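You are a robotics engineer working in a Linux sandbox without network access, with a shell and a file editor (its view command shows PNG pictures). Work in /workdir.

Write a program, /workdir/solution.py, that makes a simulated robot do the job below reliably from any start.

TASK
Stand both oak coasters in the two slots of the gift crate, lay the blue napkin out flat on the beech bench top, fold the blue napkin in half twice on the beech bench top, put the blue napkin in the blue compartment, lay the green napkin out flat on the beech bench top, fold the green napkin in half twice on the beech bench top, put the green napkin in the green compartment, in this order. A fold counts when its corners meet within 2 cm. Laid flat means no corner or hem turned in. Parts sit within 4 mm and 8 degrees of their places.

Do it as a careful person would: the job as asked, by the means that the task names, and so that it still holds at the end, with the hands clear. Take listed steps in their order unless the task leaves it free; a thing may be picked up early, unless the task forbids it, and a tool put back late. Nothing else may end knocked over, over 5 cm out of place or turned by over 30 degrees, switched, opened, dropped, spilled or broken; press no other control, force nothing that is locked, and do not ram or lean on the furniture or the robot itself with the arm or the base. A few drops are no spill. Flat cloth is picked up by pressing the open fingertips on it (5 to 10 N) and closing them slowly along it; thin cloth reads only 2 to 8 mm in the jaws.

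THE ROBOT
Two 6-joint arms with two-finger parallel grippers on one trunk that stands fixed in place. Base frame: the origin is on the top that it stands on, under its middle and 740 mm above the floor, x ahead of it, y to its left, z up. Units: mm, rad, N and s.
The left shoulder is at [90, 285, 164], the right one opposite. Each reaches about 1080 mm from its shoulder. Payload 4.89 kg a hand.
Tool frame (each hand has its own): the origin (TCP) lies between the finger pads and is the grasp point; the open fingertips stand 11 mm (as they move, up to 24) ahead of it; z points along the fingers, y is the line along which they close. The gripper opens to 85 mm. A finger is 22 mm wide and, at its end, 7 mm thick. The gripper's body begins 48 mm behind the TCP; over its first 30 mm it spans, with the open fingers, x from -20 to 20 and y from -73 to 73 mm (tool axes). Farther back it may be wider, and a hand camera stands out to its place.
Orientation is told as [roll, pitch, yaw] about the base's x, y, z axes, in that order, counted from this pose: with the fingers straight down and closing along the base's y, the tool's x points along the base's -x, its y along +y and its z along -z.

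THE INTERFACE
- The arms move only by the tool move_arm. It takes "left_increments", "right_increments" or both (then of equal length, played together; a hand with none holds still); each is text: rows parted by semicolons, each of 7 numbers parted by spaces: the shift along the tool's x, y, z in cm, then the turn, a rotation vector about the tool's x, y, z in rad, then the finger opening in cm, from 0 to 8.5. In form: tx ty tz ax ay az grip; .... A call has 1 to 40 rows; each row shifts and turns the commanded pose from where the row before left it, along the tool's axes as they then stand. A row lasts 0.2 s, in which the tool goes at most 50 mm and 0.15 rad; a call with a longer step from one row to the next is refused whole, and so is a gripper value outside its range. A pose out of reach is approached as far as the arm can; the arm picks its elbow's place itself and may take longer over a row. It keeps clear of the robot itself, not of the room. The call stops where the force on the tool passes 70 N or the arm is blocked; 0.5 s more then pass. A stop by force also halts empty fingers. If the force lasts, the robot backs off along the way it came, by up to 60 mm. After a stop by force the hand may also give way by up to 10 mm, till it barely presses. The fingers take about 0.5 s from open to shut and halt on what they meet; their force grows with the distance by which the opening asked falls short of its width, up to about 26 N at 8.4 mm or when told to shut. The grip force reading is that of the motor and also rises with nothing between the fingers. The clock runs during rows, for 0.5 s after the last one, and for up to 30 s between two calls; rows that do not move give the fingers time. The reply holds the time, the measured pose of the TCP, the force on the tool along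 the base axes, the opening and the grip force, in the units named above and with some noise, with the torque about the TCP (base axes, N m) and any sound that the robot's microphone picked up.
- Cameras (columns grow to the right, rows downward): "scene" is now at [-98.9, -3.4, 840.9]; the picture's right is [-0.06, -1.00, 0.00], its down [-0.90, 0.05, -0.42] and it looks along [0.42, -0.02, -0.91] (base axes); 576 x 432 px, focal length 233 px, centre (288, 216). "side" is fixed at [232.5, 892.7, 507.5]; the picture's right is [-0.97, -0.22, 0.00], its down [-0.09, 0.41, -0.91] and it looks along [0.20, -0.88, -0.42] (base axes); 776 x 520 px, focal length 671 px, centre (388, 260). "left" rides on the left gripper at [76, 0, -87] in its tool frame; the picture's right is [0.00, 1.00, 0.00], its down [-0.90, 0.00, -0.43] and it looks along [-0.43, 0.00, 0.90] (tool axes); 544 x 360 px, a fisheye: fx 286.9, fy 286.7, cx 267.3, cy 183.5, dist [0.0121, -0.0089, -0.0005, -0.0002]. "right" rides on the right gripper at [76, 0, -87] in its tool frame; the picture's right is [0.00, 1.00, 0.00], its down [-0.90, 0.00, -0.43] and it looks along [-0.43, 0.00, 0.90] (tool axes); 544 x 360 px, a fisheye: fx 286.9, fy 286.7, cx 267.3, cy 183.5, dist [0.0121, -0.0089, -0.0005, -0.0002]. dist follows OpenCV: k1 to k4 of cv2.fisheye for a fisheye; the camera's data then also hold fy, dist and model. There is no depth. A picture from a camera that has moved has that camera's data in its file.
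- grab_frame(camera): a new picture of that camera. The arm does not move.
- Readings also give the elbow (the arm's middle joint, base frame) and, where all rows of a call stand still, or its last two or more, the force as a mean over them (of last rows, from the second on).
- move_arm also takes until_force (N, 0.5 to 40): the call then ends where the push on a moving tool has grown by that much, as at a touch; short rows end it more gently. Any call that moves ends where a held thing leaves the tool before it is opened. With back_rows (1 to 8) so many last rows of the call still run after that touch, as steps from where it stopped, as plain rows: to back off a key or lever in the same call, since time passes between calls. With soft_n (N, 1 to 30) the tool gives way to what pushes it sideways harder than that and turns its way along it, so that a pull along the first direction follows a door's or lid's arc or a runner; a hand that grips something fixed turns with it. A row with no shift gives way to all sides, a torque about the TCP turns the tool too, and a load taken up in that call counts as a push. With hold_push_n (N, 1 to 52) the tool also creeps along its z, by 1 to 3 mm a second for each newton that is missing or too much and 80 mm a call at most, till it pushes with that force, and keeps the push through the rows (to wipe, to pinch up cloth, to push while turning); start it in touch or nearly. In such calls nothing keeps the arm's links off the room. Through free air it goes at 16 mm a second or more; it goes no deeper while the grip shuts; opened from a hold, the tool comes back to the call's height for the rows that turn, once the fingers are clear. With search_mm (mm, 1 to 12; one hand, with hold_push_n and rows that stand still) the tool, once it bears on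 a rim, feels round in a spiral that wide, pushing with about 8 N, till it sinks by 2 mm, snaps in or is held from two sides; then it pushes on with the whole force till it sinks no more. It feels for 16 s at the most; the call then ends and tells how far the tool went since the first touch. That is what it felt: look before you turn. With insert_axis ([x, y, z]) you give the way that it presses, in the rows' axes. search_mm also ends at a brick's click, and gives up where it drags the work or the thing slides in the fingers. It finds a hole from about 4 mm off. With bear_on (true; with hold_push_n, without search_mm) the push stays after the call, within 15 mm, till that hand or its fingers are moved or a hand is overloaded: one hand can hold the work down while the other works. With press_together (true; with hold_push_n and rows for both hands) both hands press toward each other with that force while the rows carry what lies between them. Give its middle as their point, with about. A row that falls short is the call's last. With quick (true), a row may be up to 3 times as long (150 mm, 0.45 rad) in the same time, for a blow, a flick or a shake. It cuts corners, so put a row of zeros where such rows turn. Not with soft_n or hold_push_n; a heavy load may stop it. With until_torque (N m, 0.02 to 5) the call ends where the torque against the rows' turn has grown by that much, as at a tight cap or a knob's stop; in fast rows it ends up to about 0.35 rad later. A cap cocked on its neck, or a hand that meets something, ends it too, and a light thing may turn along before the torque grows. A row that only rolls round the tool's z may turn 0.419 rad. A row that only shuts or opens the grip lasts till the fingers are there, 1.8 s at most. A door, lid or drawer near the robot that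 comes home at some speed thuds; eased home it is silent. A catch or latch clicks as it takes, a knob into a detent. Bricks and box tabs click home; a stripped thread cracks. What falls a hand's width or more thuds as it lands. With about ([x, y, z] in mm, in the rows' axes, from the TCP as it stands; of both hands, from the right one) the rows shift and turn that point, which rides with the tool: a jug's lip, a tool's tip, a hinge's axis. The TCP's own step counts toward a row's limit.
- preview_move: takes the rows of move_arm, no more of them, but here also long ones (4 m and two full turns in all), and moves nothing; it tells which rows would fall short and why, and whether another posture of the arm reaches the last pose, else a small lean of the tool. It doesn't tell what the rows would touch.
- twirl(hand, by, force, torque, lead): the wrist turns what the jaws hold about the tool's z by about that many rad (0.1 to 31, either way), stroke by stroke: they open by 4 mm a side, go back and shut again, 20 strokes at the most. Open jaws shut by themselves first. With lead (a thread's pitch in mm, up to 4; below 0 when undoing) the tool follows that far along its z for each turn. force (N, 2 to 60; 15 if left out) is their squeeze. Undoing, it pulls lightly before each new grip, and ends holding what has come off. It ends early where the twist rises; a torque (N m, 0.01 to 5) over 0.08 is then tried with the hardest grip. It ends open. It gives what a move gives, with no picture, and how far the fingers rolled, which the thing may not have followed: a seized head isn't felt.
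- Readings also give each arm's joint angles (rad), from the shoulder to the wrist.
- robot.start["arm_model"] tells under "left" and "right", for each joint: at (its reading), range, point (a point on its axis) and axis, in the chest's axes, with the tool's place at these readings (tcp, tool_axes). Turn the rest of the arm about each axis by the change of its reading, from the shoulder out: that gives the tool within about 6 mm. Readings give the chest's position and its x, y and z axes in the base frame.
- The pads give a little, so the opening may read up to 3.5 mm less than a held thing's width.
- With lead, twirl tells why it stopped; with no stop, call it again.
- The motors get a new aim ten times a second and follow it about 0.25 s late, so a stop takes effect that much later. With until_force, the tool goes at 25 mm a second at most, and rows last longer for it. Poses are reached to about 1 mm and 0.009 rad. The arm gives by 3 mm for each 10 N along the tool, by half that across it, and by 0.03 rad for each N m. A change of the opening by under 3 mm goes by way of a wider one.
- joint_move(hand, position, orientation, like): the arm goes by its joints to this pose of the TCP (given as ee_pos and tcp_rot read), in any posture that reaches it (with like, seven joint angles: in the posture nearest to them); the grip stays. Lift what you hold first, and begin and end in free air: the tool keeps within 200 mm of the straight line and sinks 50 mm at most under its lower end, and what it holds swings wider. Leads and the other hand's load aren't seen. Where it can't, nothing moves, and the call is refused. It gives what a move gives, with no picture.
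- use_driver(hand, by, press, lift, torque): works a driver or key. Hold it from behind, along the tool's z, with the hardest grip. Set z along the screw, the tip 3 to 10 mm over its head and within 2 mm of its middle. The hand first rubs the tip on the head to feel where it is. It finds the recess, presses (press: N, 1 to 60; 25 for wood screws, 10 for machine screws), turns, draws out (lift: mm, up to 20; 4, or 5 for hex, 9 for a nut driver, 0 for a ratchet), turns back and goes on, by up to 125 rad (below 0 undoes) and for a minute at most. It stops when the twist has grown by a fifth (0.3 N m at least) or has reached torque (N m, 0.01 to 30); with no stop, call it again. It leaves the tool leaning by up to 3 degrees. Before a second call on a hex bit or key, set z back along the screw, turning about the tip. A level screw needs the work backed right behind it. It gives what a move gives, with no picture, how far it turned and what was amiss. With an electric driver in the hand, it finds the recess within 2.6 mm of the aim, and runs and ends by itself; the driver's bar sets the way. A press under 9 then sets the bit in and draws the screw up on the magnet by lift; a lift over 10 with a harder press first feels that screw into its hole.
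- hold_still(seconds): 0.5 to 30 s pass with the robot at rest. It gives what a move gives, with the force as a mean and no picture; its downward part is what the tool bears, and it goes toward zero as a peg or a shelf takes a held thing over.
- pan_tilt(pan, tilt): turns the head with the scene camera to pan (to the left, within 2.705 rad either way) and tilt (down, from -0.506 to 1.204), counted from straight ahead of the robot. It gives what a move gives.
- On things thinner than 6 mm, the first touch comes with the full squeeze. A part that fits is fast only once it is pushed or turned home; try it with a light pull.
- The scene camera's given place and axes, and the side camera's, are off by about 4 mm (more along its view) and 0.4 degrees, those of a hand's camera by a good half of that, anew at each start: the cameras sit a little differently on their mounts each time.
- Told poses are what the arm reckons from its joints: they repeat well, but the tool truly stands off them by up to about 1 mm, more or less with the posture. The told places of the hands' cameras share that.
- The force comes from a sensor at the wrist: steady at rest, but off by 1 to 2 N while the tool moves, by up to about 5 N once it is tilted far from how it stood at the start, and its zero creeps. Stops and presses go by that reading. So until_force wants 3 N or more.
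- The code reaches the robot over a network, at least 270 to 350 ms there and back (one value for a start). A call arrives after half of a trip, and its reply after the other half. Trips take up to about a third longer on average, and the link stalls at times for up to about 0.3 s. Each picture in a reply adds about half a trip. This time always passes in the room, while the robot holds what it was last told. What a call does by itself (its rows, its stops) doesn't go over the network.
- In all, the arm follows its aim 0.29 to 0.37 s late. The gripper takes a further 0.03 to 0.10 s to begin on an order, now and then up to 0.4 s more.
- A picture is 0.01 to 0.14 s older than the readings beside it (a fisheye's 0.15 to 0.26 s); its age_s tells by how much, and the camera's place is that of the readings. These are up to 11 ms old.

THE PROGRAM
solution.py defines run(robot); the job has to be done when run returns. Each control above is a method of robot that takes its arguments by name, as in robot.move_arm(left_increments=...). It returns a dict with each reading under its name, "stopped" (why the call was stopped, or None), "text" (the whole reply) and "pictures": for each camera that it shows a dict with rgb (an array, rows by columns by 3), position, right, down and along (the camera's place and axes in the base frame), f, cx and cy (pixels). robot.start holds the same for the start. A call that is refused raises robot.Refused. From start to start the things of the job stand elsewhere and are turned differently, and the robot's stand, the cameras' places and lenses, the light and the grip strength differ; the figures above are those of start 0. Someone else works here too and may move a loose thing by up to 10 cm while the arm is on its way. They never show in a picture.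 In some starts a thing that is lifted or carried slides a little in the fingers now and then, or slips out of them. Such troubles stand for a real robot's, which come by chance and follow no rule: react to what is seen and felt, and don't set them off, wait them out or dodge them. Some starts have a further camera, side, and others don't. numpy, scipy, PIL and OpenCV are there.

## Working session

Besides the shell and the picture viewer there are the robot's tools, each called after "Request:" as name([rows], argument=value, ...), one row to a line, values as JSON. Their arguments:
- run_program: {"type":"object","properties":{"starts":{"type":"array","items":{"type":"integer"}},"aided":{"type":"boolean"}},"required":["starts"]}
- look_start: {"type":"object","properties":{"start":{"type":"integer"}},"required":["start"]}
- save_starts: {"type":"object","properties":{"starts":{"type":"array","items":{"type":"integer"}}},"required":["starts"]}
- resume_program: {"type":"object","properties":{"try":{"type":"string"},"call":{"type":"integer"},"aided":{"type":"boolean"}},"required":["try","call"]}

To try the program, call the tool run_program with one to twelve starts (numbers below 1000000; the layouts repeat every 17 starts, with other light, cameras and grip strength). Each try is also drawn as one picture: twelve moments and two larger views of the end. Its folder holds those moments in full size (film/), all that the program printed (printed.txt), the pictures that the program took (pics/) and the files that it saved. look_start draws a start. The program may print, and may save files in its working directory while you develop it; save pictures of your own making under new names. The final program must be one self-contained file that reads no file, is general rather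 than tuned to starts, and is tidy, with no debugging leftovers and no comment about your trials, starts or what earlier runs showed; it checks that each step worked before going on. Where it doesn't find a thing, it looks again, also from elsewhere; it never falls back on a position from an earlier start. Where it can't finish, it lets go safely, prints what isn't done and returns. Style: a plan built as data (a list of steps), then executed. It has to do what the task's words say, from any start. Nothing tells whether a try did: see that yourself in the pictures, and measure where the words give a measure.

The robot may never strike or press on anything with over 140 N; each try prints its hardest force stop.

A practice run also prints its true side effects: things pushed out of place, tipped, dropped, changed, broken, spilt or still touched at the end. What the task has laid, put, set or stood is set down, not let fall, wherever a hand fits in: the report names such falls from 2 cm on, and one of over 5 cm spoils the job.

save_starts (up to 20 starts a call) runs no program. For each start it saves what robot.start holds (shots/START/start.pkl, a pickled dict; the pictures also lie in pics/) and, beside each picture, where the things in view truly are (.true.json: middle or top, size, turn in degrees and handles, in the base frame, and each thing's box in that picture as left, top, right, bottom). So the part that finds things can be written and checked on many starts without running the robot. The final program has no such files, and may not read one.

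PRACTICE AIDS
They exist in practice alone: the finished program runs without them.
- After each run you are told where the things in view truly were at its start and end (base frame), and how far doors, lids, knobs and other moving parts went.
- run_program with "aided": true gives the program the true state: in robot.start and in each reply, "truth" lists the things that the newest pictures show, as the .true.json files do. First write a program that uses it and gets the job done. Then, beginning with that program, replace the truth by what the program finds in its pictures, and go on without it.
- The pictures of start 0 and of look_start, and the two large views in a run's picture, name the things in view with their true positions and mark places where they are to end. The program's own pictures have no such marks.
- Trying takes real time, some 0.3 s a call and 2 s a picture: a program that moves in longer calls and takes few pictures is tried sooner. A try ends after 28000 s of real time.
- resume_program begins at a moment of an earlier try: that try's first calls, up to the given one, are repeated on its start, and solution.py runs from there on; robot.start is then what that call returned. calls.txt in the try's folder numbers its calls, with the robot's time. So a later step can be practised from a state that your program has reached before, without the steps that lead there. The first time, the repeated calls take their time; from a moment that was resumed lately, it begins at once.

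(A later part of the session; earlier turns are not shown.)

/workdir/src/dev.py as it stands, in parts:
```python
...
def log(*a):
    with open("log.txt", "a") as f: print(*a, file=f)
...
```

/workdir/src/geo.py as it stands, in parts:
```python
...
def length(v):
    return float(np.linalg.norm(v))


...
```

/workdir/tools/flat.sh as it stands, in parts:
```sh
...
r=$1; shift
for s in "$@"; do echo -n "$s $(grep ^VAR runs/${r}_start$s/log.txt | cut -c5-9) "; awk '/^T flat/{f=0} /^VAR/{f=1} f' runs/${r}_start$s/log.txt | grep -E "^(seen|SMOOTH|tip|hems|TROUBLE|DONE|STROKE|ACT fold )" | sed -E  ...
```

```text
truly, at the end (base frame, mm): oak coaster middle [475.0, -113.0, 51.0], turned 0.0 degrees; oak coaster middle [474.0, -138.0, 51.0], turned 0.0 degrees; blue napkin middle [222.0, 74.0, 3.0], its own corners [[91.0, -37.0, 3.0], [115.0, 188.0, 1.0], [349.0, 193.0, 1.0], [335.0, -51.0, 21.0]], 94% lying open; beech bench top top [325.0, -125.0, 0.0], turned -90.0 degrees; blue compartment top [475.0, -234.0, 6.0], turned 0.0 degrees; green napkin middle [505.0, 160.0, 17.0], its own corners [[509.0, 146.0, 4.0], [587.0, 143.0, 1.0], [554.0, 157.0, 63.0], [383.0, 180.0, 1.0]], 25% lying open; green compartment top [475.0, -18.0, 6.0], turned 0.0 degrees; yellow t-shirt middle [271.0, 299.0, 33.0], its own corners (two of the hem, then the upper outer ends) [[306.0, 387.0, 2.0], [179.0, 286.0, 2.0], [252.0, 263.0, 1.0], [357.0, 339.0, 1.0]], the middle of its top edge [316.0, 229.0, 8.0], 21% lying open; coaster holder middle [525.0, 371.0, 12.0], turned -32.0 degrees; plywood gift crate middle [475.0, -126.0, 18.0], turned 0.0 degrees; red t-shirt middle [270.0, -551.0, 34.0], its own corners (two of the hem, then the upper outer ends) [[357.0, -586.0, 2.0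], [258.0, -459.0, 2.0], [233.0, -534.0, 1.0], [309.0, -637.0, 1.0]], the middle of its top edge [200.0, -597.0, 10.0], 21% lying open; light switch rocker middle [736.0, 200.0, 403.0], turned to 7.0 degrees (shut -7.0, open 7.0)
truly, parts that move: light switch rocker turns from -7 (shut) to 7 (open) degrees: 7 at the start, 7 to 7 on the way, 7 at the end; door lever turns from 0 (shut) to 40 (open) degrees: -0 at the start, -0 to -0 on the way, -0 at the end
Not done: lay the blue napkin out flat; fold the blue napkin in half; fold the blue napkin in half again; put the blue napkin in its compartment; lay the green napkin out flat; fold the green napkin in half; fold the green napkin in half again; put the green napkin in its compartment

start 136: the program ran to its end; ended at 952 s after 401 calls; force stops 1, the hardest at 70 N; side effects: none; picture: runs/056_start136/film.png
truly, at the start (base frame, mm): oak coaster middle [540.0, 388.0, 53.0], turned -8.0 degrees; oak coaster middle [549.0, 443.0, 53.0], turned -8.0 degrees; blue napkin middle [455.0, -279.0, 21.0], its own corners [[453.0, -302.0, 1.0], [528.0, -297.0, 2.0], [520.0, -264.0, 9.0], [360.0, -245.0, 1.0]], 23% lying open; beech bench top top [325.0, -25.0, 0.0], turned -90.0 degrees; blue compartment top [475.0, -133.0, 6.0], turned 0.0 degrees; green napkin middle [506.0, 270.0, 20.0], its own corners [[511.0, 256.0, 1.0], [577.0, 296.0, 19.0], [560.0, 266.0, 42.0], [428.0, 246.0, 6.0]], 19% lying open; green compartment top [475.0, 83.0, 6.0], turned 0.0 degrees; light switch rocker middle [736.0, 300.0, 403.0], turned to 7.0 degrees (shut -7.0, open 7.0); coaster holder middle [545.0, 416.0, 12.0], turned -8.0 degrees; plywood gift crate middle [475.0, -25.0, 18.0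], turned 0.0 degrees; door lever middle [772.0, 711.0, 281.0], turned to -0.0 degrees (shut 0.0, open 40.0); yellow t-shirt middle [271.0, 400.0, 33.0], its own corners (two of the hem, then the upper outer ends) [[306.0, 487.0, 2.0], [179.0, 386.0, 2.0], [253.0, 363.0, 1.0], [357.0, 439.0, 1.0]], the middle of its top edge [317.0, 329.0, 10.0], 21% lying open
truly, at the end (base frame, mm): oak coaster middle [475.0, -37.0, 51.0], turned 0.0 degrees; oak coaster middle [476.0, -12.0, 51.0], turned 0.0 degrees; blue napkin middle [492.0, -137.0, 11.0], its own corners [[558.0, -195.0, 22.0], [544.0, -191.0, 20.0], [525.0, -196.0, 25.0], [558.0, -195.0, 16.0]], 25% lying open; beech bench top top [325.0, -25.0, 0.0], turned -90.0 degrees; blue compartment top [475.0, -133.0, 6.0], turned 0.0 degrees; green napkin middle [223.0, 13.0, 2.0], its own corners [[90.0, 70.0, 1.0], [345.0, 70.0, 1.0], [356.0, 71.0, 5.0], [105.0, 72.0, 9.0]], 52% lying open; green compartment top [475.0, 83.0, 6.0], turned 0.0 degrees; yellow t-shirt middle [271.0, 400.0, 33.0], its own corners (two of the hem, then the upper outer ends) [[306.0, 487.0, 2.0], [179.0, 386.0, 2.0], [253.0, 363.0, 1.0], [357.0, 439.0, 1.0]], the middle of its top edge [317.0, 329.0, 10.0], 21% lying open; red t-shirt middle [270.0, -451.0, 34.0], its own corners (two of the hem, then the upper outer ends) [[357.0, -486.0, 2.0], [258.0, -359.0, 2.0], [233.0, -434.0, 1.0], [309.0, -537.0, 1.0]], the middle of its top edge [200.0, -497.0, 10.0], 21% lying open; coaster holder middle [545.0, 415.0, 12.0], turned -8.0 degrees; folded teal t-shirt middle [522.0, -516.0, 30.0], turned -90.0 degrees; folded teal t-shirt middle [525.0, -514.0, 10.0], turned -91.0 degrees; plywood gift crate middle [475.0, -25.0, 18.0],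 turned 0.0 degrees; light switch rocker middle [736.0, 300.0, 403.0], turned to 7.0 degrees (shut -7.0, open 7.0)
truly, parts that move: light switch rocker turns from -7 (shut) to 7 (open) degrees: 7 at the start, 7 to 7 on the way, 7 at the end; door lever turns from 0 (shut) to 40 (open) degrees: -0 at the start, -0 to -0 on the way, -0 at the end
Not done: fold the green napkin in half; fold the green napkin in half again; put the green napkin in its compartment

start 137: the program ran to its end; ended at 200 s after 104 calls; force stops 0; side effects: none; picture: runs/056_start137/film.png
truly, at the start (base frame, mm): oak coaster middle [513.0, 430.0, 53.0], turned -33.0 degrees; oak coaster middle [543.0, 476.0, 53.0], turned -33.0 degrees; blue napkin middle [455.0, -279.0, 21.0], its own corners [[453.0, -302.0, 1.0], [528.0, -297.0, 2.0], [520.0, -264.0, 9.0], [360.0, -245.0, 1.0]], 23% lying open; beech bench top top [325.0, -25.0, 0.0], turned -90.0 degrees; blue compartment top [475.0, -133.0, 6.0], turned 0.0 degrees; green napkin middle [490.0, 257.0, 15.0], its own corners [[489.0, 247.0, 1.0], [571.0, 254.0, 7.0], [597.0, 279.0, 1.0], [371.0, 316.0, 2.0]], 35% lying open; green compartment top [475.0, 83.0, 6.0], turned 0.0 degrees; light switch rocker middle [736.0, 300.0, 403.0], turned to 7.0 degrees (shut -7.0, open 7.0); plywood gift crate middle [475.0, -25.0, 18.0], turned 0.0 degrees; coaster holder middle [528.0, 453.0, 12.0], turned -33.0 degrees; yellow t-shirt middle [271.0, 400.0, 33.0], its own corners (two of the hem, then the upper outer ends) [[306.0, 487.0, 2.0], [179.0, 386.0, 2.0], [253.0, 363.0, 1.0], [357.0, 439.0, 1.0]], the middle of its top edge [317.0, 329.0, 10.0], 21% lying open; folded teal t-shirt middle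 [522.0, -516.0, 30.0], turned -90.0 degrees; folded teal t-shirt middle [525.0, -514.0, 10.0], turned -91.0 degrees; red t-shirt middle [270.0, -451.0, 34.0], its own corners (two of the hem, then the upper outer ends) [[357.0, -486.0, 2.0], [258.0, -359.0, 2.0], [233.0, -434.0, 1.0], [309.0, -537.0, 1.0]], the middle of its top edge [200.0, -497.0, 10.0], 21% lying open
truly, at the end (base frame, mm): oak coaster middle [448.0, 372.0, 6.0], turned -39.0 degrees; oak coaster middle [474.0, -38.0, 51.0], turned 0.0 degrees; blue napkin middle [455.0, -279.0, 21.0], its own corners [[453.0, -302.0, 1.0], [528.0, -297.0, 2.0], [520.0, -264.0, 9.0], [360.0, -245.0, 1.0]], 23% lying open; beech bench top top [325.0, -25.0, 0.0], turned -90.0 degrees; blue compartment top [475.0, -133.0, 6.0], turned 0.0 degrees; green napkin middle [489.0, 257.0, 15.0], its own corners [[489.0, 247.0, 1.0], [571.0, 254.0, 7.0], [597.0, 280.0, 1.0], [369.0, 316.0, 2.0]], 36% lying open; green compartment top [475.0, 83.0, 6.0], turned 0.0 degrees; yellow t-shirt middle [271.0, 400.0, 33.0], its own corners (two of the hem, then the upper outer ends) [[306.0, 487.0, 2.0], [179.0, 386.0, 2.0], [253.0, 363.0, 1.0], [357.0, 439.0, 1.0]], the middle of its top edge [317.0, 329.0, 10.0], 21% lying open; red t-shirt middle [270.0, -451.0, 34.0], its own corners (two of the hem, then the upper outer ends) [[357.0, -486.0, 2.0], [258.0, -359.0, 2.0], [233.0, -434.0, 1.0], [309.0, -537.0, 1.0]], the middle of its top edge [200.0, -497.0, 10.0], 21% lying open; coaster holder middle [528.0, 453.0, 12.0], turned -33.0 degrees; folded teal t-shirt middle [522.0, -516.0, 30.0], turned -90.0 degrees; folded teal t-shirt middle [525.0, -514.0, 10.0], turned -91.0 degrees; plywood gift crate middle [475.0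, -25.0, 18.0], turned 0.0 degrees; light switch rocker middle [736.0, 300.0, 403.0], turned to 7.0 degrees (shut -7.0, open 7.0)
truly, parts that move: light switch rocker turns from -7 (shut) to 7 (open) degrees: 7 at the start, 7 to 7 on the way, 7 at the end; door lever turns from 0 (shut) to 40 (open) degrees: -0 at the start, -0 to -0 on the way, -0 at the end
Not done: stand a coaster in the left slot; look the bench over; lay the blue napkin out flat; fold the blue napkin in half; fold the blue napkin in half again; put the blue napkin in its compartment; lay the green napkin out flat; fold the green napkin in half; fold the green napkin in half again; put the green napkin in its compartment

start 138: the program ran to its end; ended at 965 s after 393 calls; force stops 0; side effects: none; picture: runs/056_start138/film.png
truly, at the start (base frame, mm): oak coaster middle [637.0, 383.0, 53.0], turned 27.0 degrees; oak coaster middle [612.0, 433.0, 53.0], turned 27.0 degrees; blue napkin middle [455.0, -279.0, 21.0], its own corners [[453.0, -302.0, 1.0], [528.0, -297.0, 2.0], [520.0, -264.0, 9.0], [360.0, -245.0, 1.0]], 23% lying open; beech bench top top [325.0, -25.0, 0.0], turned -90.0 degrees; blue compartment top [475.0, -133.0, 6.0], turned 0.0 degrees; green napkin middle [486.0, 285.0, 21.0], its own corners [[488.0, 272.0, 1.0], [562.0, 284.0, 2.0], [543.0, 269.0, 22.0], [405.0, 280.0, 2.0]], 19% lying open; green compartment top [475.0, 83.0, 6.0], turned 0.0 degrees; light switch rocker middle [736.0, 300.0, 403.0], turned to 7.0 degrees (shut -7.0, open 7.0); coaster holder middle [625.0, 408.0, 12.0], turned 27.0 degrees; plywood gift crate middle [475.0, -25.0, 18.0], turned 0.0 degrees; door lever middle [772.0, 711.0, 281.0], turned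 to -0.0 degrees (shut 0.0, open 40.0)
truly, at the end (base frame, mm): oak coaster middle [476.0, -13.0, 51.0], turned 0.0 degrees; oak coaster middle [477.0, -38.0, 51.0], turned 0.0 degrees; blue napkin middle [238.0, 110.0, 4.0], its own corners [[131.0, 3.0, 16.0], [128.0, 82.0, 2.0], [368.0, 106.0, 7.0], [361.0, 73.0, 14.0]], 57% lying open; beech bench top top [325.0, -25.0, 0.0], turned -90.0 degrees; blue compartment top [475.0, -134.0, 6.0], turned 0.0 degrees; green napkin middle [486.0, 285.0, 21.0], its own corners [[488.0, 272.0, 1.0], [562.0, 284.0, 2.0], [543.0, 269.0, 22.0], [405.0, 280.0, 2.0]], 19% lying open; green compartment top [475.0, 83.0, 6.0], turned 0.0 degrees; yellow t-shirt middle [271.0, 400.0, 33.0], its own corners (two of the hem, then the upper outer ends) [[306.0, 487.0, 2.0], [179.0, 386.0, 2.0], [253.0, 363.0, 1.0], [357.0, 439.0, 1.0]], the middle of its top edge [317.0, 329.0, 10.0], 21% lying open; red t-shirt middle [270.0, -451.0, 34.0], its own corners (two of the hem, then the upper outer ends) [[357.0, -486.0, 2.0], [258.0, -359.0, 2.0], [233.0, -434.0, 1.0], [309.0, -537.0, 1.0]], the middle of its top edge [200.0, -497.0, 10.0], 21% lying open; folded teal t-shirt middle [522.0, -516.0, 30.0], turned -90.0 degrees; folded teal t-shirt middle [525.0, -514.0, 10.0], turned -91.0 degrees; plywood gift crate middle [475.0, -26.0, 18.0], turned 0.0 degrees; light switch rocker middle [736.0, 300.0, 403.0], turned to 7.0 degrees (shut -7.0, open 7.0); coaster holder middle [625.0, 408.0, 12.0], turned 27.0 degrees
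truly, parts that move: light switch rocker turns from -7 (shut) to 7 (open) degrees: 7 at the start, 7 to 7 on the way, 7 at the end; door lever turns from 0 (shut) to 40 (open) degrees: -0 at the start, -0 to -0 on the way, -0 at the end
Not done: lay the blue napkin out flat; fold the blue napkin in half; fold the blue napkin in half again; put the blue napkin in its compartment; lay the green napkin out flat; fold the green napkin in half; fold the green napkin in half again; put the green napkin in its compartment

start 139: the program ran to its end; ended at 862 s after 355 calls; force stops 0; side effects: none; picture: runs/056_start139/film.png
truly, at the start (base frame, mm): oak coaster middle [473.0, 341.0, 53.0], turned -27.0 degrees; oak coaster middle [498.0, 391.0, 53.0], turned -27.0 degrees; blue napkin middle [455.0, -379.0, 21.0], its own corners [[453.0, -402.0, 1.0], [528.0, -397.0, 2.0], [520.0, -364.0, 9.0], [360.0, -345.0, 1.0]], 23% lying open; beech bench top top [325.0, -125.0, 0.0], turned -90.0 degrees; blue compartment top [475.0, -233.0, 6.0], turned 0.0 degrees; green napkin middle [488.0, 168.0, 20.0], its own corners [[496.0, 161.0, 1.0], [556.0, 159.0, 10.0], [562.0, 140.0, 1.0], [394.0, 210.0, 12.0]], 21% lying open; green compartment top [475.0, -17.0, 6.0], turned 0.0 degrees; light switch rocker middle [736.0, 200.0, 403.0], turned to 7.0 degrees (shut -7.0, open 7.0); coaster holder middle [486.0, 366.0, 12.0], turned -27.0 degrees; plywood gift crate middle [475.0, -125.0, 18.0], turned 0.0 degrees; yellow t-shirt middle [271.0, 300.0, 33.0], its own corners (two of the hem, then the upper outer ends) [[306.0, 387.0, 2.0], [179.0, 286.0, 2.0], [253.0, 263.0, 1.0], [357.0, 339.0, 1.0]], the middle of its top edge [317.0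, 229.0, 10.0], 21% lying open; folded teal t-shirt middle [522.0, -616.0, 30.0], turned -90.0 degrees; folded teal t-shirt middle [525.0, -614.0, 10.0], turned -91.0 degrees
truly, at the end (base frame, mm): oak coaster middle [474.0, -112.0, 51.0], turned 0.0 degrees; oak coaster middle [475.0, -137.0, 51.0], turned 0.0 degrees; blue napkin middle [484.0, -236.0, 10.0], its own corners [[539.0, -290.0, 17.0], [539.0, -291.0, 18.0], [553.0, -292.0, 7.0], [552.0, -297.0, 8.0]], 26% lying open; beech bench top top [325.0, -125.0, 0.0], turned -90.0 degrees; blue compartment top [475.0, -233.0, 6.0], turned 0.0 degrees; green napkin middle [483.0, -15.0, 10.0], its own corners [[551.0, -75.0, 7.0], [519.0, -61.0, 12.0], [532.0, -74.0, 21.0], [551.0, -77.0, 9.0]], 25% lying open; green compartment top [475.0, -17.0, 6.0], turned 0.0 degrees; yellow t-shirt middle [271.0, 300.0, 33.0], its own corners (two of the hem, then the upper outer ends) [[306.0, 387.0, 2.0], [179.0, 286.0, 2.0], [253.0, 263.0, 1.0], [357.0, 339.0, 1.0]], the middle of its top edge [317.0, 229.0, 10.0], 21% lying open; coaster holder middle [485.0, 365.0, 12.0], turned -27.0 degrees; plywood gift crate middle [475.0, -125.0, 18.0], turned 0.0 degrees; red t-shirt middle [270.0, -551.0, 34.0], its own corners (two of the hem, then the upper outer ends) [[357.0, -586.0, 2.0], [258.0, -459.0, 2.0], [233.0, -534.0, 1.0], [309.0, -637.0, 1.0]], the middle of its top edge [200.0, -597.0, 10.0], 21% lying open; light switch rocker middle [736.0, 200.0, 403.0], turned to 7.0 degrees (shut -7.0, open 7.0)
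truly, parts that move: light switch rocker turns from -7 (shut) to 7 (open) degrees: 7 at the start, 7 to 7 on the way, 7 at the end; door lever turns from 0 (shut) to 40 (open) degrees: -0 at the start, -0 to -0 on the way, -0 at the end
All done.

start 140: the program ran to its end; ended at 956 s after 510 calls; force stops 0; side effects: none; picture: runs/056_start140/film.png
truly, at the start (base frame, mm): oak coaster middle [464.0, 424.0, 53.0], turned -15.0 degrees; oak coaster middle [478.0, 478.0, 53.0], turned -15.0 degrees; blue napkin middle [455.0, -279.0, 21.0], its own corners [[453.0, -302.0, 1.0], [528.0, -297.0, 2.0], [520.0, -264.0, 9.0], [360.0, -245.0, 1.0]], 23% lying open; beech bench top top [325.0, -25.0, 0.0], turned -90.0 degrees; blue compartment top [475.0, -133.0, 6.0], turned 0.0 degrees; green napkin middle [470.0, 259.0, 15.0], its own corners [[475.0, 239.0, 1.0], [568.0, 271.0, 12.0], [528.0, 263.0, 48.0], [337.0, 266.0, 1.0]], 31% lying open; green compartment top [475.0, 83.0, 6.0], turned 0.0 degrees; light switch rocker middle [736.0, 300.0, 403.0], turned to 7.0 degrees (shut -7.0, open 7.0); plywood gift crate middle [475.0, -25.0, 18.0], turned 0.0 degrees; coaster holder middle [471.0, 451.0, 12.0], turned -15.0 degrees; yellow t-shirt middle [271.0, 400.0, 33.0], its own corners (two of the hem, then the upper outer ends) [[306.0, 487.0, 2.0], [179.0, 386.0, 2.0], [253.0, 363.0, 1.0], [357.0, 439.0, 1.0]], the middle of its top edge [317.0, 329.0, 10.0], 21% lying open
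truly, at the end (base frame, mm): oak coaster middle [477.0, -13.0, 51.0], turned 0.0 degrees; oak coaster middle [476.0, -38.0, 51.0], turned 0.0 degrees; blue napkin middle [176.0, -5.0, 3.0], its own corners [[123.0, 172.0, 10.0], [199.0, -49.0, 1.0], [190.0, -179.0, 1.0], [299.0, 20.0, 1.0]], 67% lying open; beech bench top top [325.0, -25.0, 0.0], turned -90.0 degrees; blue compartment top [475.0, -134.0, 6.0], turned 0.0 degrees; green napkin middle [470.0, 259.0, 15.0], its own corners [[475.0, 239.0, 1.0], [568.0, 271.0, 12.0], [528.0, 263.0, 48.0], [337.0, 266.0, 1.0]], 31% lying open; green compartment top [475.0, 83.0, 6.0], turned 0.0 degrees; yellow t-shirt middle [271.0, 400.0, 33.0], its own corners (two of the hem, then the upper outer ends) [[306.0, 487.0, 2.0], [179.0, 386.0, 2.0], [253.0, 363.0, 1.0], [357.0, 439.0, 1.0]], the middle of its top edge [317.0, 329.0, 10.0], 21% lying open; red t-shirt middle [270.0, -451.0, 34.0], its own corners (two of the hem, then the upper outer ends) [[357.0, -486.0, 2.0], [258.0, -359.0, 2.0], [233.0, -434.0, 1.0], [309.0, -537.0, 1.0]], the middle of its top edge [200.0, -497.0, 10.0], 21% lying open; coaster holder middle [472.0, 455.0, 12.0], turned -14.0 degrees; folded teal t-shirt middle [522.0, -516.0, 30.0], turned -90.0 degrees; folded teal t-shirt middle [525.0, -514.0, 10.0], turned -91.0 degrees; plywood gift crate middle [475.0, -26.0, 18.0], turned 0.0 degrees; light switch rocker middle [736.0, 300.0, 403.0], turned to 7.0 degrees (shut -7.0, open 7.0)
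truly, parts that move: light switch rocker turns from -7 (shut) to 7 (open) degrees: 7 at the start, 7 to 7 on the way, 7 at the end; door lever turns from 0 (shut) to 40 (open) degrees: -0 at the start, -0 to -0 on the way, -0 at the end
Not done: lay the blue napkin out flat; fold the blue napkin in half; fold the blue napkin in half again; put the blue napkin in its compartment; lay the green napkin out flat; fold the green napkin in half; fold the green napkin in half again; put the green napkin in its compartment

start 141: the program ran to its end; ended at 758 s after 347 calls; force stops 0; side effects: none; picture: runs/056_start141/film.png
truly, at the start (base frame, mm): oak coaster middle [466.0, 464.0, 53.0], turned -16.0 degrees; oak coaster middle [481.0, 518.0, 53.0], turned -16.0 degrees; blue napkin middle [455.0, -228.0, 21.0], its own corners [[453.0, -252.0, 1.0], [529.0, -247.0, 2.0], [520.0, -214.0, 9.0], [360.0, -195.0, 1.0]], 23% lying open; beech bench top top [325.0, 25.0, 0.0], turned -90.0 degrees; blue compartment top [475.0, -83.0, 6.0], turned 0.0 degrees; green napkin middle [491.0, 287.0, 16.0], its own corners [[479.0, 252.0, 1.0], [568.0, 334.0, 1.0], [537.0, 301.0, 23.0], [394.0, 321.0, 1.0]], 29% lying open; green compartment top [475.0, 133.0, 6.0], turned 0.0 degrees; light switch rocker middle [735.0, 350.0, 403.0], turned to 7.0 degrees (shut -7.0, open 7.0); plywood gift crate middle [475.0, 25.0, 18.0], turned 0.0 degrees; coaster holder middle [473.0, 491.0, 12.0], turned -16.0 degrees; yellow t-shirt middle [270.0, 450.0, 33.0], its own corners (two of the hem, then the upper outer ends) [[306.0, 537.0, 2.0], [178.0, 436.0, 2.0], [253.0, 413.0, 1.0], [357.0, 489.0, 1.0]], the middle of its top edge [317.0, 380.0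, 10.0], 21% lying open
truly, at the end (base frame, mm): oak coaster middle [476.0, 38.0, 51.0], turned 0.0 degrees; oak coaster middle [476.0, 13.0, 51.0], turned 0.0 degrees; blue napkin middle [493.0, -81.0, 11.0], its own corners [[554.0, -127.0, 21.0], [540.0, -137.0, 17.0], [558.0, -140.0, 18.0], [559.0, -139.0, 22.0]], 25% lying open; beech bench top top [325.0, 25.0, 0.0], turned -90.0 degrees; blue compartment top [475.0, -83.0, 6.0], turned 0.0 degrees; green napkin middle [479.0, 135.0, 10.0], its own corners [[543.0, 79.0, 7.0], [536.0, 87.0, 16.0], [541.0, 84.0, 9.0], [542.0, 79.0, 8.0]], 24% lying open; green compartment top [475.0, 133.0, 6.0], turned 0.0 degrees; red t-shirt middle [270.0, -401.0, 34.0], its own corners (two of the hem, then the upper outer ends) [[357.0, -436.0, 2.0], [258.0, -309.0, 2.0], [233.0, -384.0, 1.0], [309.0, -487.0, 1.0]], the middle of its top edge [200.0, -447.0, 10.0], 21% lying open; yellow t-shirt middle [270.0, 450.0, 33.0], its own corners (two of the hem, then the upper outer ends) [[306.0, 537.0, 2.0], [178.0, 436.0, 2.0], [253.0, 413.0, 1.0], [357.0, 489.0, 1.0]], the middle of its top edge [317.0, 380.0, 10.0], 21% lying open; folded teal t-shirt middle [522.0, -466.0, 30.0], turned -89.0 degrees; coaster holder middle [474.0, 492.0, 12.0], turned -15.0 degrees; folded teal t-shirt middle [525.0, -464.0, 10.0], turned -91.0 degrees; plywood gift crate middle [475.0, 25.0, 18.0], turned 0.0 degrees; light switch rocker middle [735.0, 350.0, 403.0], turned to 7.0 degrees (shut -7.0, open 7.0)
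truly, parts that move: light switch rocker turns from -7 (shut) to 7 (open) degrees: 7 at the start, 7 to 7 on the way, 7 at the end; door lever turns from 0 (shut) to 40 (open) degrees: -0 at the start, -0 to -0 on the way, -0 at the end
All done.

start 142: the program ran to its end; ended at 936 s after 449 calls; force stops 0; side effects: none; picture: runs/056_start142/film.png
truly, at the start (base frame, mm): oak coaster middle [492.0, 460.0, 53.0], turned 24.0 degrees; oak coaster middle [469.0, 512.0, 53.0], turned 24.0 degrees; blue napkin middle [455.0, -279.0, 21.0], its own corners [[453.0, -302.0, 1.0], [528.0, -297.0, 2.0], [520.0, -264.0, 9.0], [360.0, -245.0, 1.0]], 23% lying open; beech bench top top [325.0, -25.0, 0.0], turned -90.0 degrees; blue compartment top [475.0, -133.0, 6.0], turned 0.0 degrees; green napkin middle [494.0, 255.0, 18.0], its own corners [[499.0, 240.0, 1.0], [571.0, 270.0, 2.0], [562.0, 234.0, 27.0], [448.0, 218.0, 8.0]], 18% lying open; green compartment top [475.0, 83.0, 6.0], turned 0.0 degrees; light switch rocker middle [736.0, 300.0, 403.0], turned to 7.0 degrees (shut -7.0, open 7.0); coaster holder middle [481.0, 486.0, 12.0], turned 24.0 degrees; plywood gift crate middle [475.0, -25.0, 18.0], turned 0.0 degrees; yellow t-shirt middle [271.0, 400.0, 33.0], its own corners (two of the hem, then the upper outer ends) [[306.0, 487.0, 2.0], [179.0, 386.0, 2.0], [253.0, 363.0, 1.0], [357.0, 439.0, 1.0]], the middle of its top edge [317.0, 329.0, 10.0], 21% lying open; folded teal t-shirt middle [522.0, -516.0, 30.0], turned -90.0 degrees; folded teal t-shirt middle [525.0, -514.0, 10.0], turned -91.0 degrees
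truly, at the end (base frame, mm): oak coaster middle [477.0, -37.0, 51.0], turned 0.0 degrees; oak coaster middle [476.0, -13.0, 51.0], turned 0.0 degrees; blue napkin middle [214.0, 78.0, 7.0], its own corners [[272.0, 70.0, 3.0], [297.0, 52.0, 8.0], [295.0, 48.0, 8.0], [293.0, 60.0, 1.0]], 25% lying open; beech bench top top [325.0, -25.0, 0.0], turned -90.0 degrees; blue compartment top [475.0, -133.0, 6.0], turned 0.0 degrees; green napkin middle [494.0, 255.0, 18.0], its own corners [[499.0, 240.0, 1.0], [571.0, 270.0, 2.0], [562.0, 234.0, 27.0], [448.0, 218.0, 8.0]], 18% lying open; green compartment top [475.0, 83.0, 6.0], turned 0.0 degrees; yellow t-shirt middle [271.0, 400.0, 33.0], its own corners (two of the hem, then the upper outer ends) [[306.0, 487.0, 2.0], [179.0, 386.0, 2.0], [253.0, 363.0, 1.0], [357.0, 439.0, 1.0]], the middle of its top edge [317.0, 329.0, 10.0], 21% lying open; red t-shirt middle [270.0, -451.0, 34.0], its own corners (two of the hem, then the upper outer ends) [[357.0, -486.0, 2.0], [258.0, -359.0, 2.0], [233.0, -434.0, 1.0], [309.0, -537.0, 1.0]], the middle of its top edge [200.0, -497.0, 10.0], 21% lying open; coaster holder middle [481.0, 486.0, 12.0], turned 24.0 degrees; folded teal t-shirt middle [522.0, -516.0, 30.0], turned -90.0 degrees; folded teal t-shirt middle [525.0, -514.0, 10.0], turned -91.0 degrees; plywood gift crate middle [475.0, -25.0, 18.0], turned 0.0 degrees; light switch rocker middle [736.0, 300.0, 403.0], turned to 7.0 degrees (shut -7.0, open 7.0)
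truly, parts that move: light switch rocker turns from -7 (shut) to 7 (open) degrees: 7 at the start, 7 to 7 on the way, 7 at the end; door lever turns from 0 (shut) to 40 (open) degrees: -0 at the start, -0 to -0 on the way, -0 at the end
Not done: lay the blue napkin out flat; fold the blue napkin in half; fold the blue napkin in half again; put the blue napkin in its compartment; lay the green napkin out flat; fold the green napkin in half; fold the green napkin in half again; put the green napkin in its compartment

start 143: the program ran to its end; ended at 948 s after 442 calls; force stops 0; side effects: none; picture: runs/056_start143/film.png
truly, at the start (base frame, mm): oak coaster middle [607.0, 344.0, 53.0], turned -2.0 degrees; oak coaster middle [609.0, 400.0, 53.0], turned -2.0 degrees; blue napkin middle [455.0, -279.0, 21.0], its own corners [[453.0, -302.0, 1.0], [528.0, -297.0, 2.0], [520.0, -264.0, 9.0], [360.0, -245.0, 1.0]], 23% lying open; beech bench top top [325.0, -25.0, 0.0], turned -90.0 degrees; blue compartment top [475.0, -133.0, 6.0], turned 0.0 degrees; green napkin middle [478.0, 249.0, 13.0], its own corners [[502.0, 227.0, 1.0], [565.0, 269.0, 11.0], [560.0, 286.0, 4.0], [340.0, 278.0, 1.0]], 39% lying open; green compartment top [475.0, 83.0, 6.0], turned 0.0 degrees; light switch rocker middle [736.0, 300.0, 403.0], turned to 7.0 degrees (shut -7.0, open 7.0); plywood gift crate middle [475.0, -25.0, 18.0], turned 0.0 degrees; coaster holder middle [608.0, 372.0, 12.0], turned -2.0 degrees; folded teal t-shirt middle [522.0, -516.0, 30.0], turned -90.0 degrees; folded teal t-shirt middle [525.0, -514.0, 10.0], turned -91.0 degrees
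truly, at the end (base frame, mm): oak coaster middle [476.0, -12.0, 51.0], turned 0.0 degrees; oak coaster middle [477.0, -37.0, 51.0], turned 0.0 degrees; blue napkin middle [128.0, 16.0, 5.0], its own corners [[61.0, -97.0, 1.0], [64.0, -97.0, 2.0], [96.0, 95.0, 12.0], [75.0, 130.0, 8.0]], 47% lying open; beech bench top top [325.0, -25.0, 0.0], turned -90.0 degrees; blue compartment top [475.0, -133.0, 6.0], turned 0.0 degrees; green napkin middle [478.0, 249.0, 13.0], its own corners [[502.0, 227.0, 1.0], [565.0, 269.0, 11.0], [560.0, 286.0, 4.0], [340.0, 278.0, 1.0]], 39% lying open; green compartment top [475.0, 83.0, 6.0], turned 0.0 degrees; yellow t-shirt middle [271.0, 400.0, 33.0], its own corners (two of the hem, then the upper outer ends) [[306.0, 487.0, 2.0], [179.0, 386.0, 2.0], [253.0, 363.0, 1.0], [357.0, 439.0, 1.0]], the middle of its top edge [317.0, 329.0, 10.0], 21% lying open; red t-shirt middle [270.0, -451.0, 34.0], its own corners (two of the hem, then the upper outer ends) [[357.0, -486.0, 2.0], [258.0, -359.0, 2.0], [233.0, -434.0, 1.0], [309.0, -537.0, 1.0]], the middle of its top edge [200.0, -497.0, 10.0], 21% lying open; folded teal t-shirt middle [522.0, -516.0, 30.0], turned -90.0 degrees; coaster holder middle [608.0, 372.0, 12.0], turned -2.0 degrees; folded teal t-shirt middle [525.0, -514.0, 10.0], turned -91.0 degrees; light switch rocker middle [736.0, 300.0, 403.0], turned to 7.0 degrees (shut -7.0, open 7.0); plywood gift crate middle [475.0, -25.0, 18.0], turned 0.0 degrees
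truly, parts that move: light switch rocker turns from -7 (shut) to 7 (open) degrees: 7 at the start, 7 to 7 on the way, 7 at the end; door lever turns from 0 (shut) to 40 (open) degrees: -0 at the start, -0 to -0 on the way, -0 at the end
Not done: lay the blue napkin out flat; fold the blue napkin in half; fold the blue napkin in half again; put the blue napkin in its compartment; lay the green napkin out flat; fold the green napkin in half; fold the green napkin in half again; put the green napkin in its compartment
```

```bash
cd /workdir; for s in 132 133 135 136 138; do echo "=== $s"; grep -E "^(T |stroke1|reopened|TROUBLE|behind|BACK|DONE|CRASH|halved\?|quartered\?|STOP|tip |hems \[\(|SMOOTH|STROKE)" runs/056_start$s/log.txt | grep -v "held thing left" | sed -E 's/^tip .*/S/; s/^hems .*/H/; s/^SMOOTH.*/m/; s/^STROKE.*/k/; s/^(stroke1|reopened) .*TRUE \[\((\[\[.*\]\]).*/\1 \2/; s/ open [0-9. ]+$//; s/ call.*//; s/the (blue|green) napkin//; s/  +/ /g' | awk '{ if (length($0)==1) printf "%s",$0; else print }' | grep -v "^DONE \(find\|stand\|look\)" | uniq | cut -c1-120; done
```

```text
=== 132
SHmkmHmDONE lay out flat t 495.7
T flat [[108,-198,4],[107,52,1],[361,-193,1],[354,59,1]] gap 356
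T halved [[96,71,1],[101,74,2],[352,70,1],[350,71,1]] gap 256
halved? [ 5.7 1.6 -2.2 1.6] [1.7 1.2] [1.1 6. 6. 5.2]
DONE fold in half t 526.5
halved? [ 5.7 1.6 -2.2 1.6] [1.7 1.2] [1.1 6. 6. 5.2]
stroke1 [[140,74,3],[345,73,1],[346,72,1],[128,72,1]]
reopened [[118,73,3],[346,72,1],[348,72,1],[106,70,1]]
T raised [[199,71,44],[201,74,57],[348,72,1],[347,73,1]] gap 157
behind 0
T released [[306,72,13],[314,75,16],[350,72,1],[351,71,1]] gap 47
T quartered [[350,72,11],[353,78,6],[347,74,1],[350,74,1]] gap 11
quartered? [-1.2 -2.8 2.6 -2.6] [1. 8.6 8.6 2.8]
DONE fold in half again t 575.2
quartered? [-1.2 -2.8 2.6 -2.6] [1. 8.6 8.6 2.8]
T regripped [[354,69,12],[357,76,8],[352,73,1],[354,72,1]] gap 12
T hanging [[632,-186,70],[632,-184,63],[612,-189,59],[614,-181,65]] gap 23
T landed [[539,-187,19],[544,-182,15],[546,-182,7],[544,-181,7]] gap 15
T stowed [[535,-188,19],[540,-182,15],[542,-183,7],[541,-182,7]] gap 15
DONE put in its compartment t 624.3
SHmkmDONE lay out flat t 815.8
T flat [[113,-206,1],[99,41,9],[365,-180,1],[346,67,13]] gap 359
T halved [[95,75,1],[102,72,10],[350,71,1],[353,68,15]] gap 258
halved? [ 5.1 2.1 -8.4 1.6] [7.9 1.5] [0.8 4.3 4.3 4. ]
DONE fold in half t 847.0
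halved? [ 5.1 2.1 -8.4 1.6] [7.9 1.5] [0.8 4.3 4.3 4. ]
stroke1 [[345,74,1],[125,72,1],[138,76,4],[348,71,15]]
reopened [[345,74,1],[102,69,1],[109,73,4],[348,71,15]]
T raised [[187,70,50],[200,73,63],[345,74,1],[348,71,15]] gap 165
behind 348
TROUBLE fold in half again the lower layer did not come along
BACK from fold in half again
HH
=== 133
SHmDONE lay out flat t 310.9
T flat [[94,192,3],[84,-54,2],[347,179,1],[332,-72,1]] gap 355
T halved [[94,-74,1],[97,-73,3],[349,-73,2],[348,-71,3]] gap 255
halved? [-8. -0.2 -2. -1.2] [8.7 4.7] [5.9 5.9 1.6 3.9]
DONE fold in half t 342.5
halved? [-8. -0.2 -2. -1.2] [8.7 4.7] [5.9 5.9 1.6 3.9]
stroke1 [[134,-68,1],[130,-67,0],[349,-74,2],[348,-72,3]]
reopened [[112,-70,2],[109,-70,1],[350,-74,2],[350,-72,3]]
T raised [[201,-73,44],[200,-72,53],[354,-74,2],[353,-72,3]] gap 162
behind 0
T released [[312,-75,13],[319,-75,16],[360,-73,1],[359,-71,2]] gap 50
T quartered [[356,-75,6],[357,-80,4],[356,-78,1],[355,-76,2]] gap 6
quartered? [3.4 5.5 2.1 2.3] [2.6 5.9 5.9 2.3]
DONE fold in half again t 391.2
quartered? [3.4 5.5 2.1 2.3] [2.6 5.9 5.9 2.3]
T regripped [[354,-77,5],[354,-81,3],[354,-79,1],[353,-78,2]] gap 4
T hanging [[631,-187,74],[631,-188,68],[611,-183,60],[622,-182,66]] gap 25
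T landed [[542,-187,11],[541,-192,10],[543,-192,7],[540,-191,8]] gap 6
T stowed [[539,-187,11],[538,-192,11],[540,-192,7],[537,-191,8]] gap 6
DONE put in its compartment t 437.2
SHmDONE lay out flat t 577.2
T flat [[105,-197,5],[104,50,1],[357,-195,1],[357,57,1]] gap 358
T halved [[96,70,1],[96,68,2],[352,72,1],[353,69,3]] gap 257
halved? [ 0.9 -1.8 -10.1 1.5] [9.2 4. ] [2.5 6. 6. 2.8]
DONE fold in half t 606.9
halved? [ 0.9 -1.8 -10.1 1.5] [9.2 4. ] [2.5 6. 6. 2.8]
stroke1 [[349,75,1],[129,72,1],[140,68,1],[350,72,3]]
reopened [[350,75,1],[108,69,1],[116,68,2],[352,72,3]]
STOP stopped in row 1 (right hand): the force on the tool passed its limit at 70 N (the readings are from after the stop
TROUBLE fold in half again stopped in row 1 (right hand): the force on the tool passed its limit at 70 N (the readings a
BACK from fold in half again
HSHHHSH
=== 135
SHHHmkkmSHHmkkmHmkkmSHH
=== 136
SHmkmHmkDONE lay out flat t 419.5
T flat [[98,-179,1],[115,76,1],[351,-195,3],[360,60,7]] gap 359
T halved [[96,74,1],[96,76,3],[352,71,1],[344,72,11]] gap 256
halved? [-3.5 0.9 -3. -3. ] [4.5 3.7] [2.7 1.9 2.8 2.8]
DONE fold in half t 449.9
halved? [-3.5 0.9 -3. -3. ] [4.5 3.7] [2.7 1.9 2.8 2.8]
stroke1 [[351,70,1],[132,75,0],[135,77,1],[343,71,11]]
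reopened [[353,70,1],[110,72,1],[111,75,1],[345,71,11]]
STOP stopped in row 11 (right hand): the force on the tool passed its limit at 70 N (the readings are from after the sto
TROUBLE fold in half again stopped in row 11 (right hand): the force on the tool passed its limit at 70 N (the readings 
halved? [10.6 0.8 14.6 -2.2] [-10.4 3.1] [2.8 2.3 4.6 4.6]
BACK from fold in half again
HmDONE lay out flat t 547.0
T flat [[104,191,11],[97,-52,1],[350,192,1],[348,-64,1]] gap 353
T halved [[95,-67,1],[99,-71,7],[347,-73,1],[352,-71,2]] gap 257
halved? [-8.5 -0.8 -2. -0.5] [8.4 2. ] [6.4 4.2 2.3 6.4]
DONE fold in half t 578.9
halved? [-8.5 -0.8 -2. -0.5] [8.4 2. ] [6.4 4.2 2.3 6.4]
stroke1 [[345,-77,2],[138,-69,4],[138,-69,0],[341,-77,1]]
reopened [[345,-77,2],[116,-69,7],[118,-71,2],[341,-77,1]]
T raised [[199,-68,55],[199,-71,71],[341,-77,1],[345,-77,2]] gap 162
behind 56
T released [[314,-66,15],[328,-76,17],[336,-85,1],[339,-87,3]] gap 35
T quartered [[334,-71,18],[338,-77,13],[339,-84,1],[341,-86,3]] gap 22
quartered? [ 1. 4.5 -0.3 0.9] [2.5 5.3 5.3 2.5]
DONE fold in half again t 626.2
quartered? [ 1. 4.5 -0.3 0.9] [2.5 5.3 5.3 2.5]
T regripped [[337,-72,17],[340,-77,12],[339,-84,1],[342,-86,3]] gap 20
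T hanging [[627,-197,80],[620,-191,62],[598,-192,45],[608,-191,41]] gap 46
T landed [[528,-196,26],[548,-191,21],[559,-196,20],[559,-195,28]] gap 32
T stowed [[525,-196,25],[544,-191,20],[558,-195,16],[558,-195,22]] gap 34
DONE put in its compartment t 672.5
SSHmmDONE lay out flat t 919.0
T flat [[112,-192,3],[110,50,6],[366,-176,1],[358,72,4]] gap 361
T halved [[90,70,1],[105,72,9],[345,70,1],[356,71,5]] gap 266
=== 138
SHmDONE lay out flat t 269.7
T flat [[99,-213,1],[78,35,2],[353,-194,1],[328,56,9]] gap 358
T halved [[96,73,1],[101,75,3],[353,73,1],[353,70,9]] gap 257
halved? [-3.9 -0.6 -3. 1.2] [6.1 1.9] [2.2 2.9 2.9 2.5]
DONE fold in half t 300.1
halved? [-3.9 -0.6 -3. 1.2] [6.1 1.9] [2.2 2.9 2.9 2.5]
stroke1 [[352,72,9],[352,75,1],[131,70,0],[136,72,1]]
reopened [[354,72,9],[353,76,1],[117,65,1],[118,71,3]]
T raised [[155,15,1],[203,69,55],[351,79,1],[350,77,9]] gap 206
behind 956
TROUBLE fold in half again the lower layer did not come along
BACK from fold in half again
HSSHmmDONE lay out flat t 633.1
T flat [[109,204,2],[99,-40,6],[364,177,1],[338,-72,1]] gap 359
T halved [[106,-75,1],[123,-60,9],[361,-35,3],[350,-62,1]] gap 258
halved? [-7.8 -9. 6. 10.8] [6.7 6.4] [11.4 11.4 19. 19. ]
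BACK from fold in half
HSSHHH
```

```bash
cd /workdir; cat > tools/story.sh <<'E'
#!/bin/bash
r=$1; shift
for s in "$@"; do echo "=== $s"; grep -E "^(T |stroke1|reopened|TROUBLE|behind|BACK|DONE|CRASH|halved\?|quartered\?|STOP|tip |hems \[\(|SMOOTH|STROKE)" /workdir/runs/${r}_start$s/log.txt | grep -v "held thing left" | sed -E 's/^tip .*/S/; s/^hems .*/H/; s/^SMOOTH.*/m/; s/^STROKE.*/k/; s/^(stroke1|reopened) .*TRUE \[\((\[\[.*\]\]).*/\1 \2/; s/ open [0-9. ]+$//; s/ call.*//; s/the (blue|green) napkin//; s/  +/ /g' | grep -v "^DONE \(find\|stand\|fold\)" | grep -v "^${SKIP:-zzz}" | uniq | awk '{ if (length($0)==1) printf "%s",$0; else print }' | cut -c1-120; done
E
chmod +x tools/story.sh; SKIP='\(stroke1\|reopened\)' tools/story.sh 056 139 140 141 142 143
```

```text
=== 139
DONE look the bench over t 120.9
SHmkmDONE lay out flat t 317.6
T flat [[117,211,1],[101,-31,12],[368,181,1],[347,-68,1]] gap 362
T halved [[98,-74,1],[103,-68,13],[350,-67,1],[355,-71,1]] gap 257
halved? [-4.9 1.8 0.5 0.7] [5.2 1.3] [3.3 3.3 1. 3.1]
T raised [[195,-70,49],[203,-72,67],[356,-70,1],[360,-75,1]] gap 172
behind 0
T released [[311,-72,17],[327,-72,15],[356,-70,1],[361,-75,1]] gap 53
T quartered [[362,-72,12],[361,-73,9],[358,-75,1],[363,-80,1]] gap 14
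quartered? [ 1.7 -0.5 -1.5 2.9] [2. 1.9 3.4 3.4]
T regripped [[368,-72,12],[367,-73,9],[365,-75,1],[370,-80,1]] gap 14
T hanging [[630,-288,65],[627,-288,64],[608,-283,48],[617,-290,48]] gap 28
T landed [[543,-291,18],[543,-289,17],[556,-292,7],[555,-296,8]] gap 17
T stowed [[539,-291,18],[539,-290,17],[553,-292,7],[552,-297,8]] gap 18
DONE put in its compartment t 445.8
SHmHmkmDONE lay out flat t 729.0
T flat [[121,194,1],[104,-40,1],[362,196,3],[352,-59,1]] gap 350
T halved [[109,-52,6],[105,-73,11],[354,-70,1],[354,-72,2]] gap 249
halved? [-1.7 0.7 3.7 1.8] [2.2 3.1] [6.4 3.9 1.6 6.4]
T raised [[202,-60,57],[203,-71,64],[359,-74,1],[358,-76,2]] gap 168
behind 0
T released [[318,-58,13],[329,-68,16],[359,-75,1],[360,-77,2]] gap 47
T quartered [[340,-61,5],[357,-74,12],[362,-80,1],[363,-81,3]] gap 31
quartered? [-0.7 -3.8 0.8 2.6] [2.5 1.3 3. 3. ]
T regripped [[341,-66,5],[356,-81,12],[361,-87,1],[362,-88,2]] gap 31
T hanging [[626,-60,88],[634,-72,71],[611,-63,47],[620,-77,53]] gap 44
T landed [[523,-61,12],[536,-74,21],[555,-76,7],[555,-77,9]] gap 36
T stowed [[519,-61,12],[532,-74,21],[551,-75,7],[551,-77,9]] gap 36
DONE put in its compartment t 855.3
=== 140
TROUBLE stand a coaster in the right slot the coaster does not go into its slot
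DONE look the bench over t 577.6
SHmDONE lay out flat t 723.4
T flat [[103,205,1],[95,-40,1],[357,190,2],[344,-64,7]] gap 361
T halved [[95,-72,1],[99,-72,2],[351,-68,1],[352,-72,10]] gap 257
halved? [-2.9 2. 4.3 0.6] [5.1 2.3] [6.1 2. 1.5 6.1]
T raised [[200,-70,45],[205,-72,61],[348,-71,1],[349,-74,10]] gap 155
behind 0
T released [[310,-71,9],[322,-74,9],[348,-71,1],[351,-75,4]] gap 41
T quartered [[358,-70,5],[367,-72,9],[351,-71,1],[353,-75,2]] gap 18
quartered? [ 1.1 7.6 -1.8 3.7] [ 2.1 4.5 12.7 12.7]
BACK from fold in half again
SSTOP stopped in row 1 (left hand): the arm was blocked (hand on the other arm); the commanded pose is now the measured 
TROUBLE lay out flat stopped in row 1 (left hand): the arm was blocked (hand on the other arm); the commanded pose is no
S
=== 141
DONE look the bench over t 213.4
SHmDONE lay out flat t 357.2
T flat [[104,202,2],[98,-48,4],[356,182,5],[348,-66,2]] gap 362
T halved [[95,-72,1],[99,-74,5],[350,-67,1],[354,-72,7]] gap 259
halved? [-1.8 3.8 6.1 0.8] [4.9 1.7] [3.8 2.8 1.6 3.8]
T raised [[199,-67,47],[207,-64,75],[348,-69,1],[352,-74,7]] gap 160
behind 0
T released [[312,-70,21],[337,-67,21],[350,-68,1],[355,-73,3]] gap 47
T quartered [[356,-70,9],[359,-70,2],[352,-67,1],[357,-72,1]] gap 9
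quartered? [ 1.3 5.8 -3.9 -2. ] [1.8 7.4 7.4 5.5]
T regripped [[355,-74,9],[358,-74,1],[351,-71,1],[356,-77,1]] gap 9
T hanging [[624,-126,61],[620,-117,45],[600,-125,37],[620,-129,35]] gap 34
T landed [[542,-137,21],[553,-128,25],[559,-139,23],[559,-139,27]] gap 18
T stowed [[540,-137,17],[554,-127,21],[558,-140,18],[559,-139,22]] gap 20
DONE put in its compartment t 480.3
SHmDONE lay out flat t 627.9
T flat [[94,174,1],[114,-72,1],[345,194,1],[369,-56,1]] gap 359
T halved [[94,-70,1],[99,-74,1],[349,-72,1],[354,-68,1]] gap 260
halved? [-1.8 1.3 2.7 1.2] [3.1 1.1] [5. 4.5 1.1 5. ]
T raised [[201,-62,47],[205,-65,75],[354,-75,1],[360,-71,1]] gap 172
behind 0
T released [[337,-59,25],[362,-62,8],[361,-72,1],[367,-68,1]] gap 39
T quartered [[359,-62,13],[364,-62,2],[361,-72,1],[366,-68,1]] gap 16
quartered? [ 1.1 -1.1 -0.1 -1.5] [2.6 2.6 3. 3. ]
T regripped [[362,-57,10],[367,-58,2],[365,-68,1],[370,-63,1]] gap 15
T hanging [[635,92,71],[621,87,64],[611,88,58],[616,83,61]] gap 28
T landed [[539,88,16],[544,85,9],[546,80,7],[545,80,8]] gap 14
T stowed [[536,87,16],[541,84,9],[543,79,7],[542,79,8]] gap 14
DONE put in its compartment t 752.5
=== 142
DONE look the bench over t 275.8
SHmkmDONE lay out flat t 467.0
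T flat [[117,180,1],[116,-72,4],[373,175,1],[369,-78,2]] gap 361
T halved [[95,-72,1],[99,-74,5],[352,-73,1],[353,-70,4]] gap 258
halved? [-2.9 1.2 1.1 0.1] [3.4 1.7] [4.8 4.8 0.7 2.8]
T raised [[197,-68,46],[203,-72,55],[354,-75,1],[354,-73,4]] gap 163
behind 0
T released [[310,-67,16],[314,-71,15],[354,-76,1],[356,-74,3]] gap 48
T quartered [[347,-70,10],[355,-69,10],[354,-76,1],[357,-74,1]] gap 14
quartered? [ 2. 2.3 -2.4 0.2] [3.4 4.3 4.3 2. ]
T regripped [[351,-67,10],[359,-66,10],[359,-73,1],[361,-71,1]] gap 14
T hanging [[609,-170,63],[649,-116,1],[602,-192,28],[559,-58,14]] gap 141
T landed [[543,-174,20],[575,-150,1],[558,-208,32],[559,-52,21]] gap 156
T stowed [[543,-172,13],[572,-155,1],[559,-205,28],[556,-56,23]] gap 149
BACK from put in its compartment
SHmkmDONE lay out flat t 787.4
T flat [[111,-214,2],[97,35,1],[365,-186,2],[343,62,3]] gap 361
T halved [[94,72,1],[102,74,2],[351,70,1],[353,72,3]] gap 259
halved? [ 3.7 2.7 -4.8 0.5] [5.4 2.3] [1.6 4.3 6. 6. ]
T raised [[193,57,49],[201,68,63],[348,73,1],[349,75,3]] gap 164
behind 0
T released [[316,58,17],[348,66,18],[347,74,1],[350,78,2]] gap 42
T quartered [[364,61,13],[359,67,13],[347,75,1],[349,78,1]] gap 26
quartered? [-0.9 -7.9 7.9 7.9] [ 3.5 3.5 13.3 13.3]
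BACK from fold in half again
SSTOP stopped in row 12 (left hand): the arm was blocked (hand on the other arm); the commanded pose is now the measured
TROUBLE lay out flat stopped in row 12 (left hand): the arm was blocked (hand on the other arm); the commanded pose is n
=== 143
DONE look the bench over t 188.9
SHmkmHmDONE lay out flat t 477.9
T flat [[91,-172,1],[93,75,1],[341,-182,1],[347,67,1]] gap 357
T halved [[96,62,4],[96,74,1],[351,70,2],[350,70,3]] gap 255
halved? [ 2.1 2.8 -3. 2.4] [3.2 1.1] [1.3 3.8 5.9 5.9]
T raised [[202,62,55],[202,71,69],[348,73,1],[345,78,2]] gap 161
behind 0
T released [[296,62,4],[295,67,7],[354,76,3],[354,80,4]] gap 61
T quartered [[365,67,21],[359,76,14],[349,82,3],[348,85,3]] gap 31
quartered? [-0.4 2.5 6.7 -3.7] [ 7.4 4.9 11.7 11.7]
BACK from fold in half again
SSTOP stopped in row 12 (left hand): the arm was blocked (hand on the other arm); the commanded pose is now the measured
TROUBLE lay out flat stopped in row 12 (left hand): the arm was blocked (hand on the other arm); the commanded pose is n
STROUBLE lay out flat the pinch did not catch the cloth
SSTOP stopped in row 12 (left hand): the arm was blocked (hand on the other arm); the commanded pose is now the measured
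TROUBLE lay out flat stopped in row 12 (left hand): the arm was blocked (hand on the other arm); the commanded pose is n
SSTOP stopped in row 12 (left hand): the arm was blocked (hand on the other arm); the commanded pose is now the measured
TROUBLE lay out flat stopped in row 12 (left hand): the arm was blocked (hand on the other arm); the commanded pose is n
S
```

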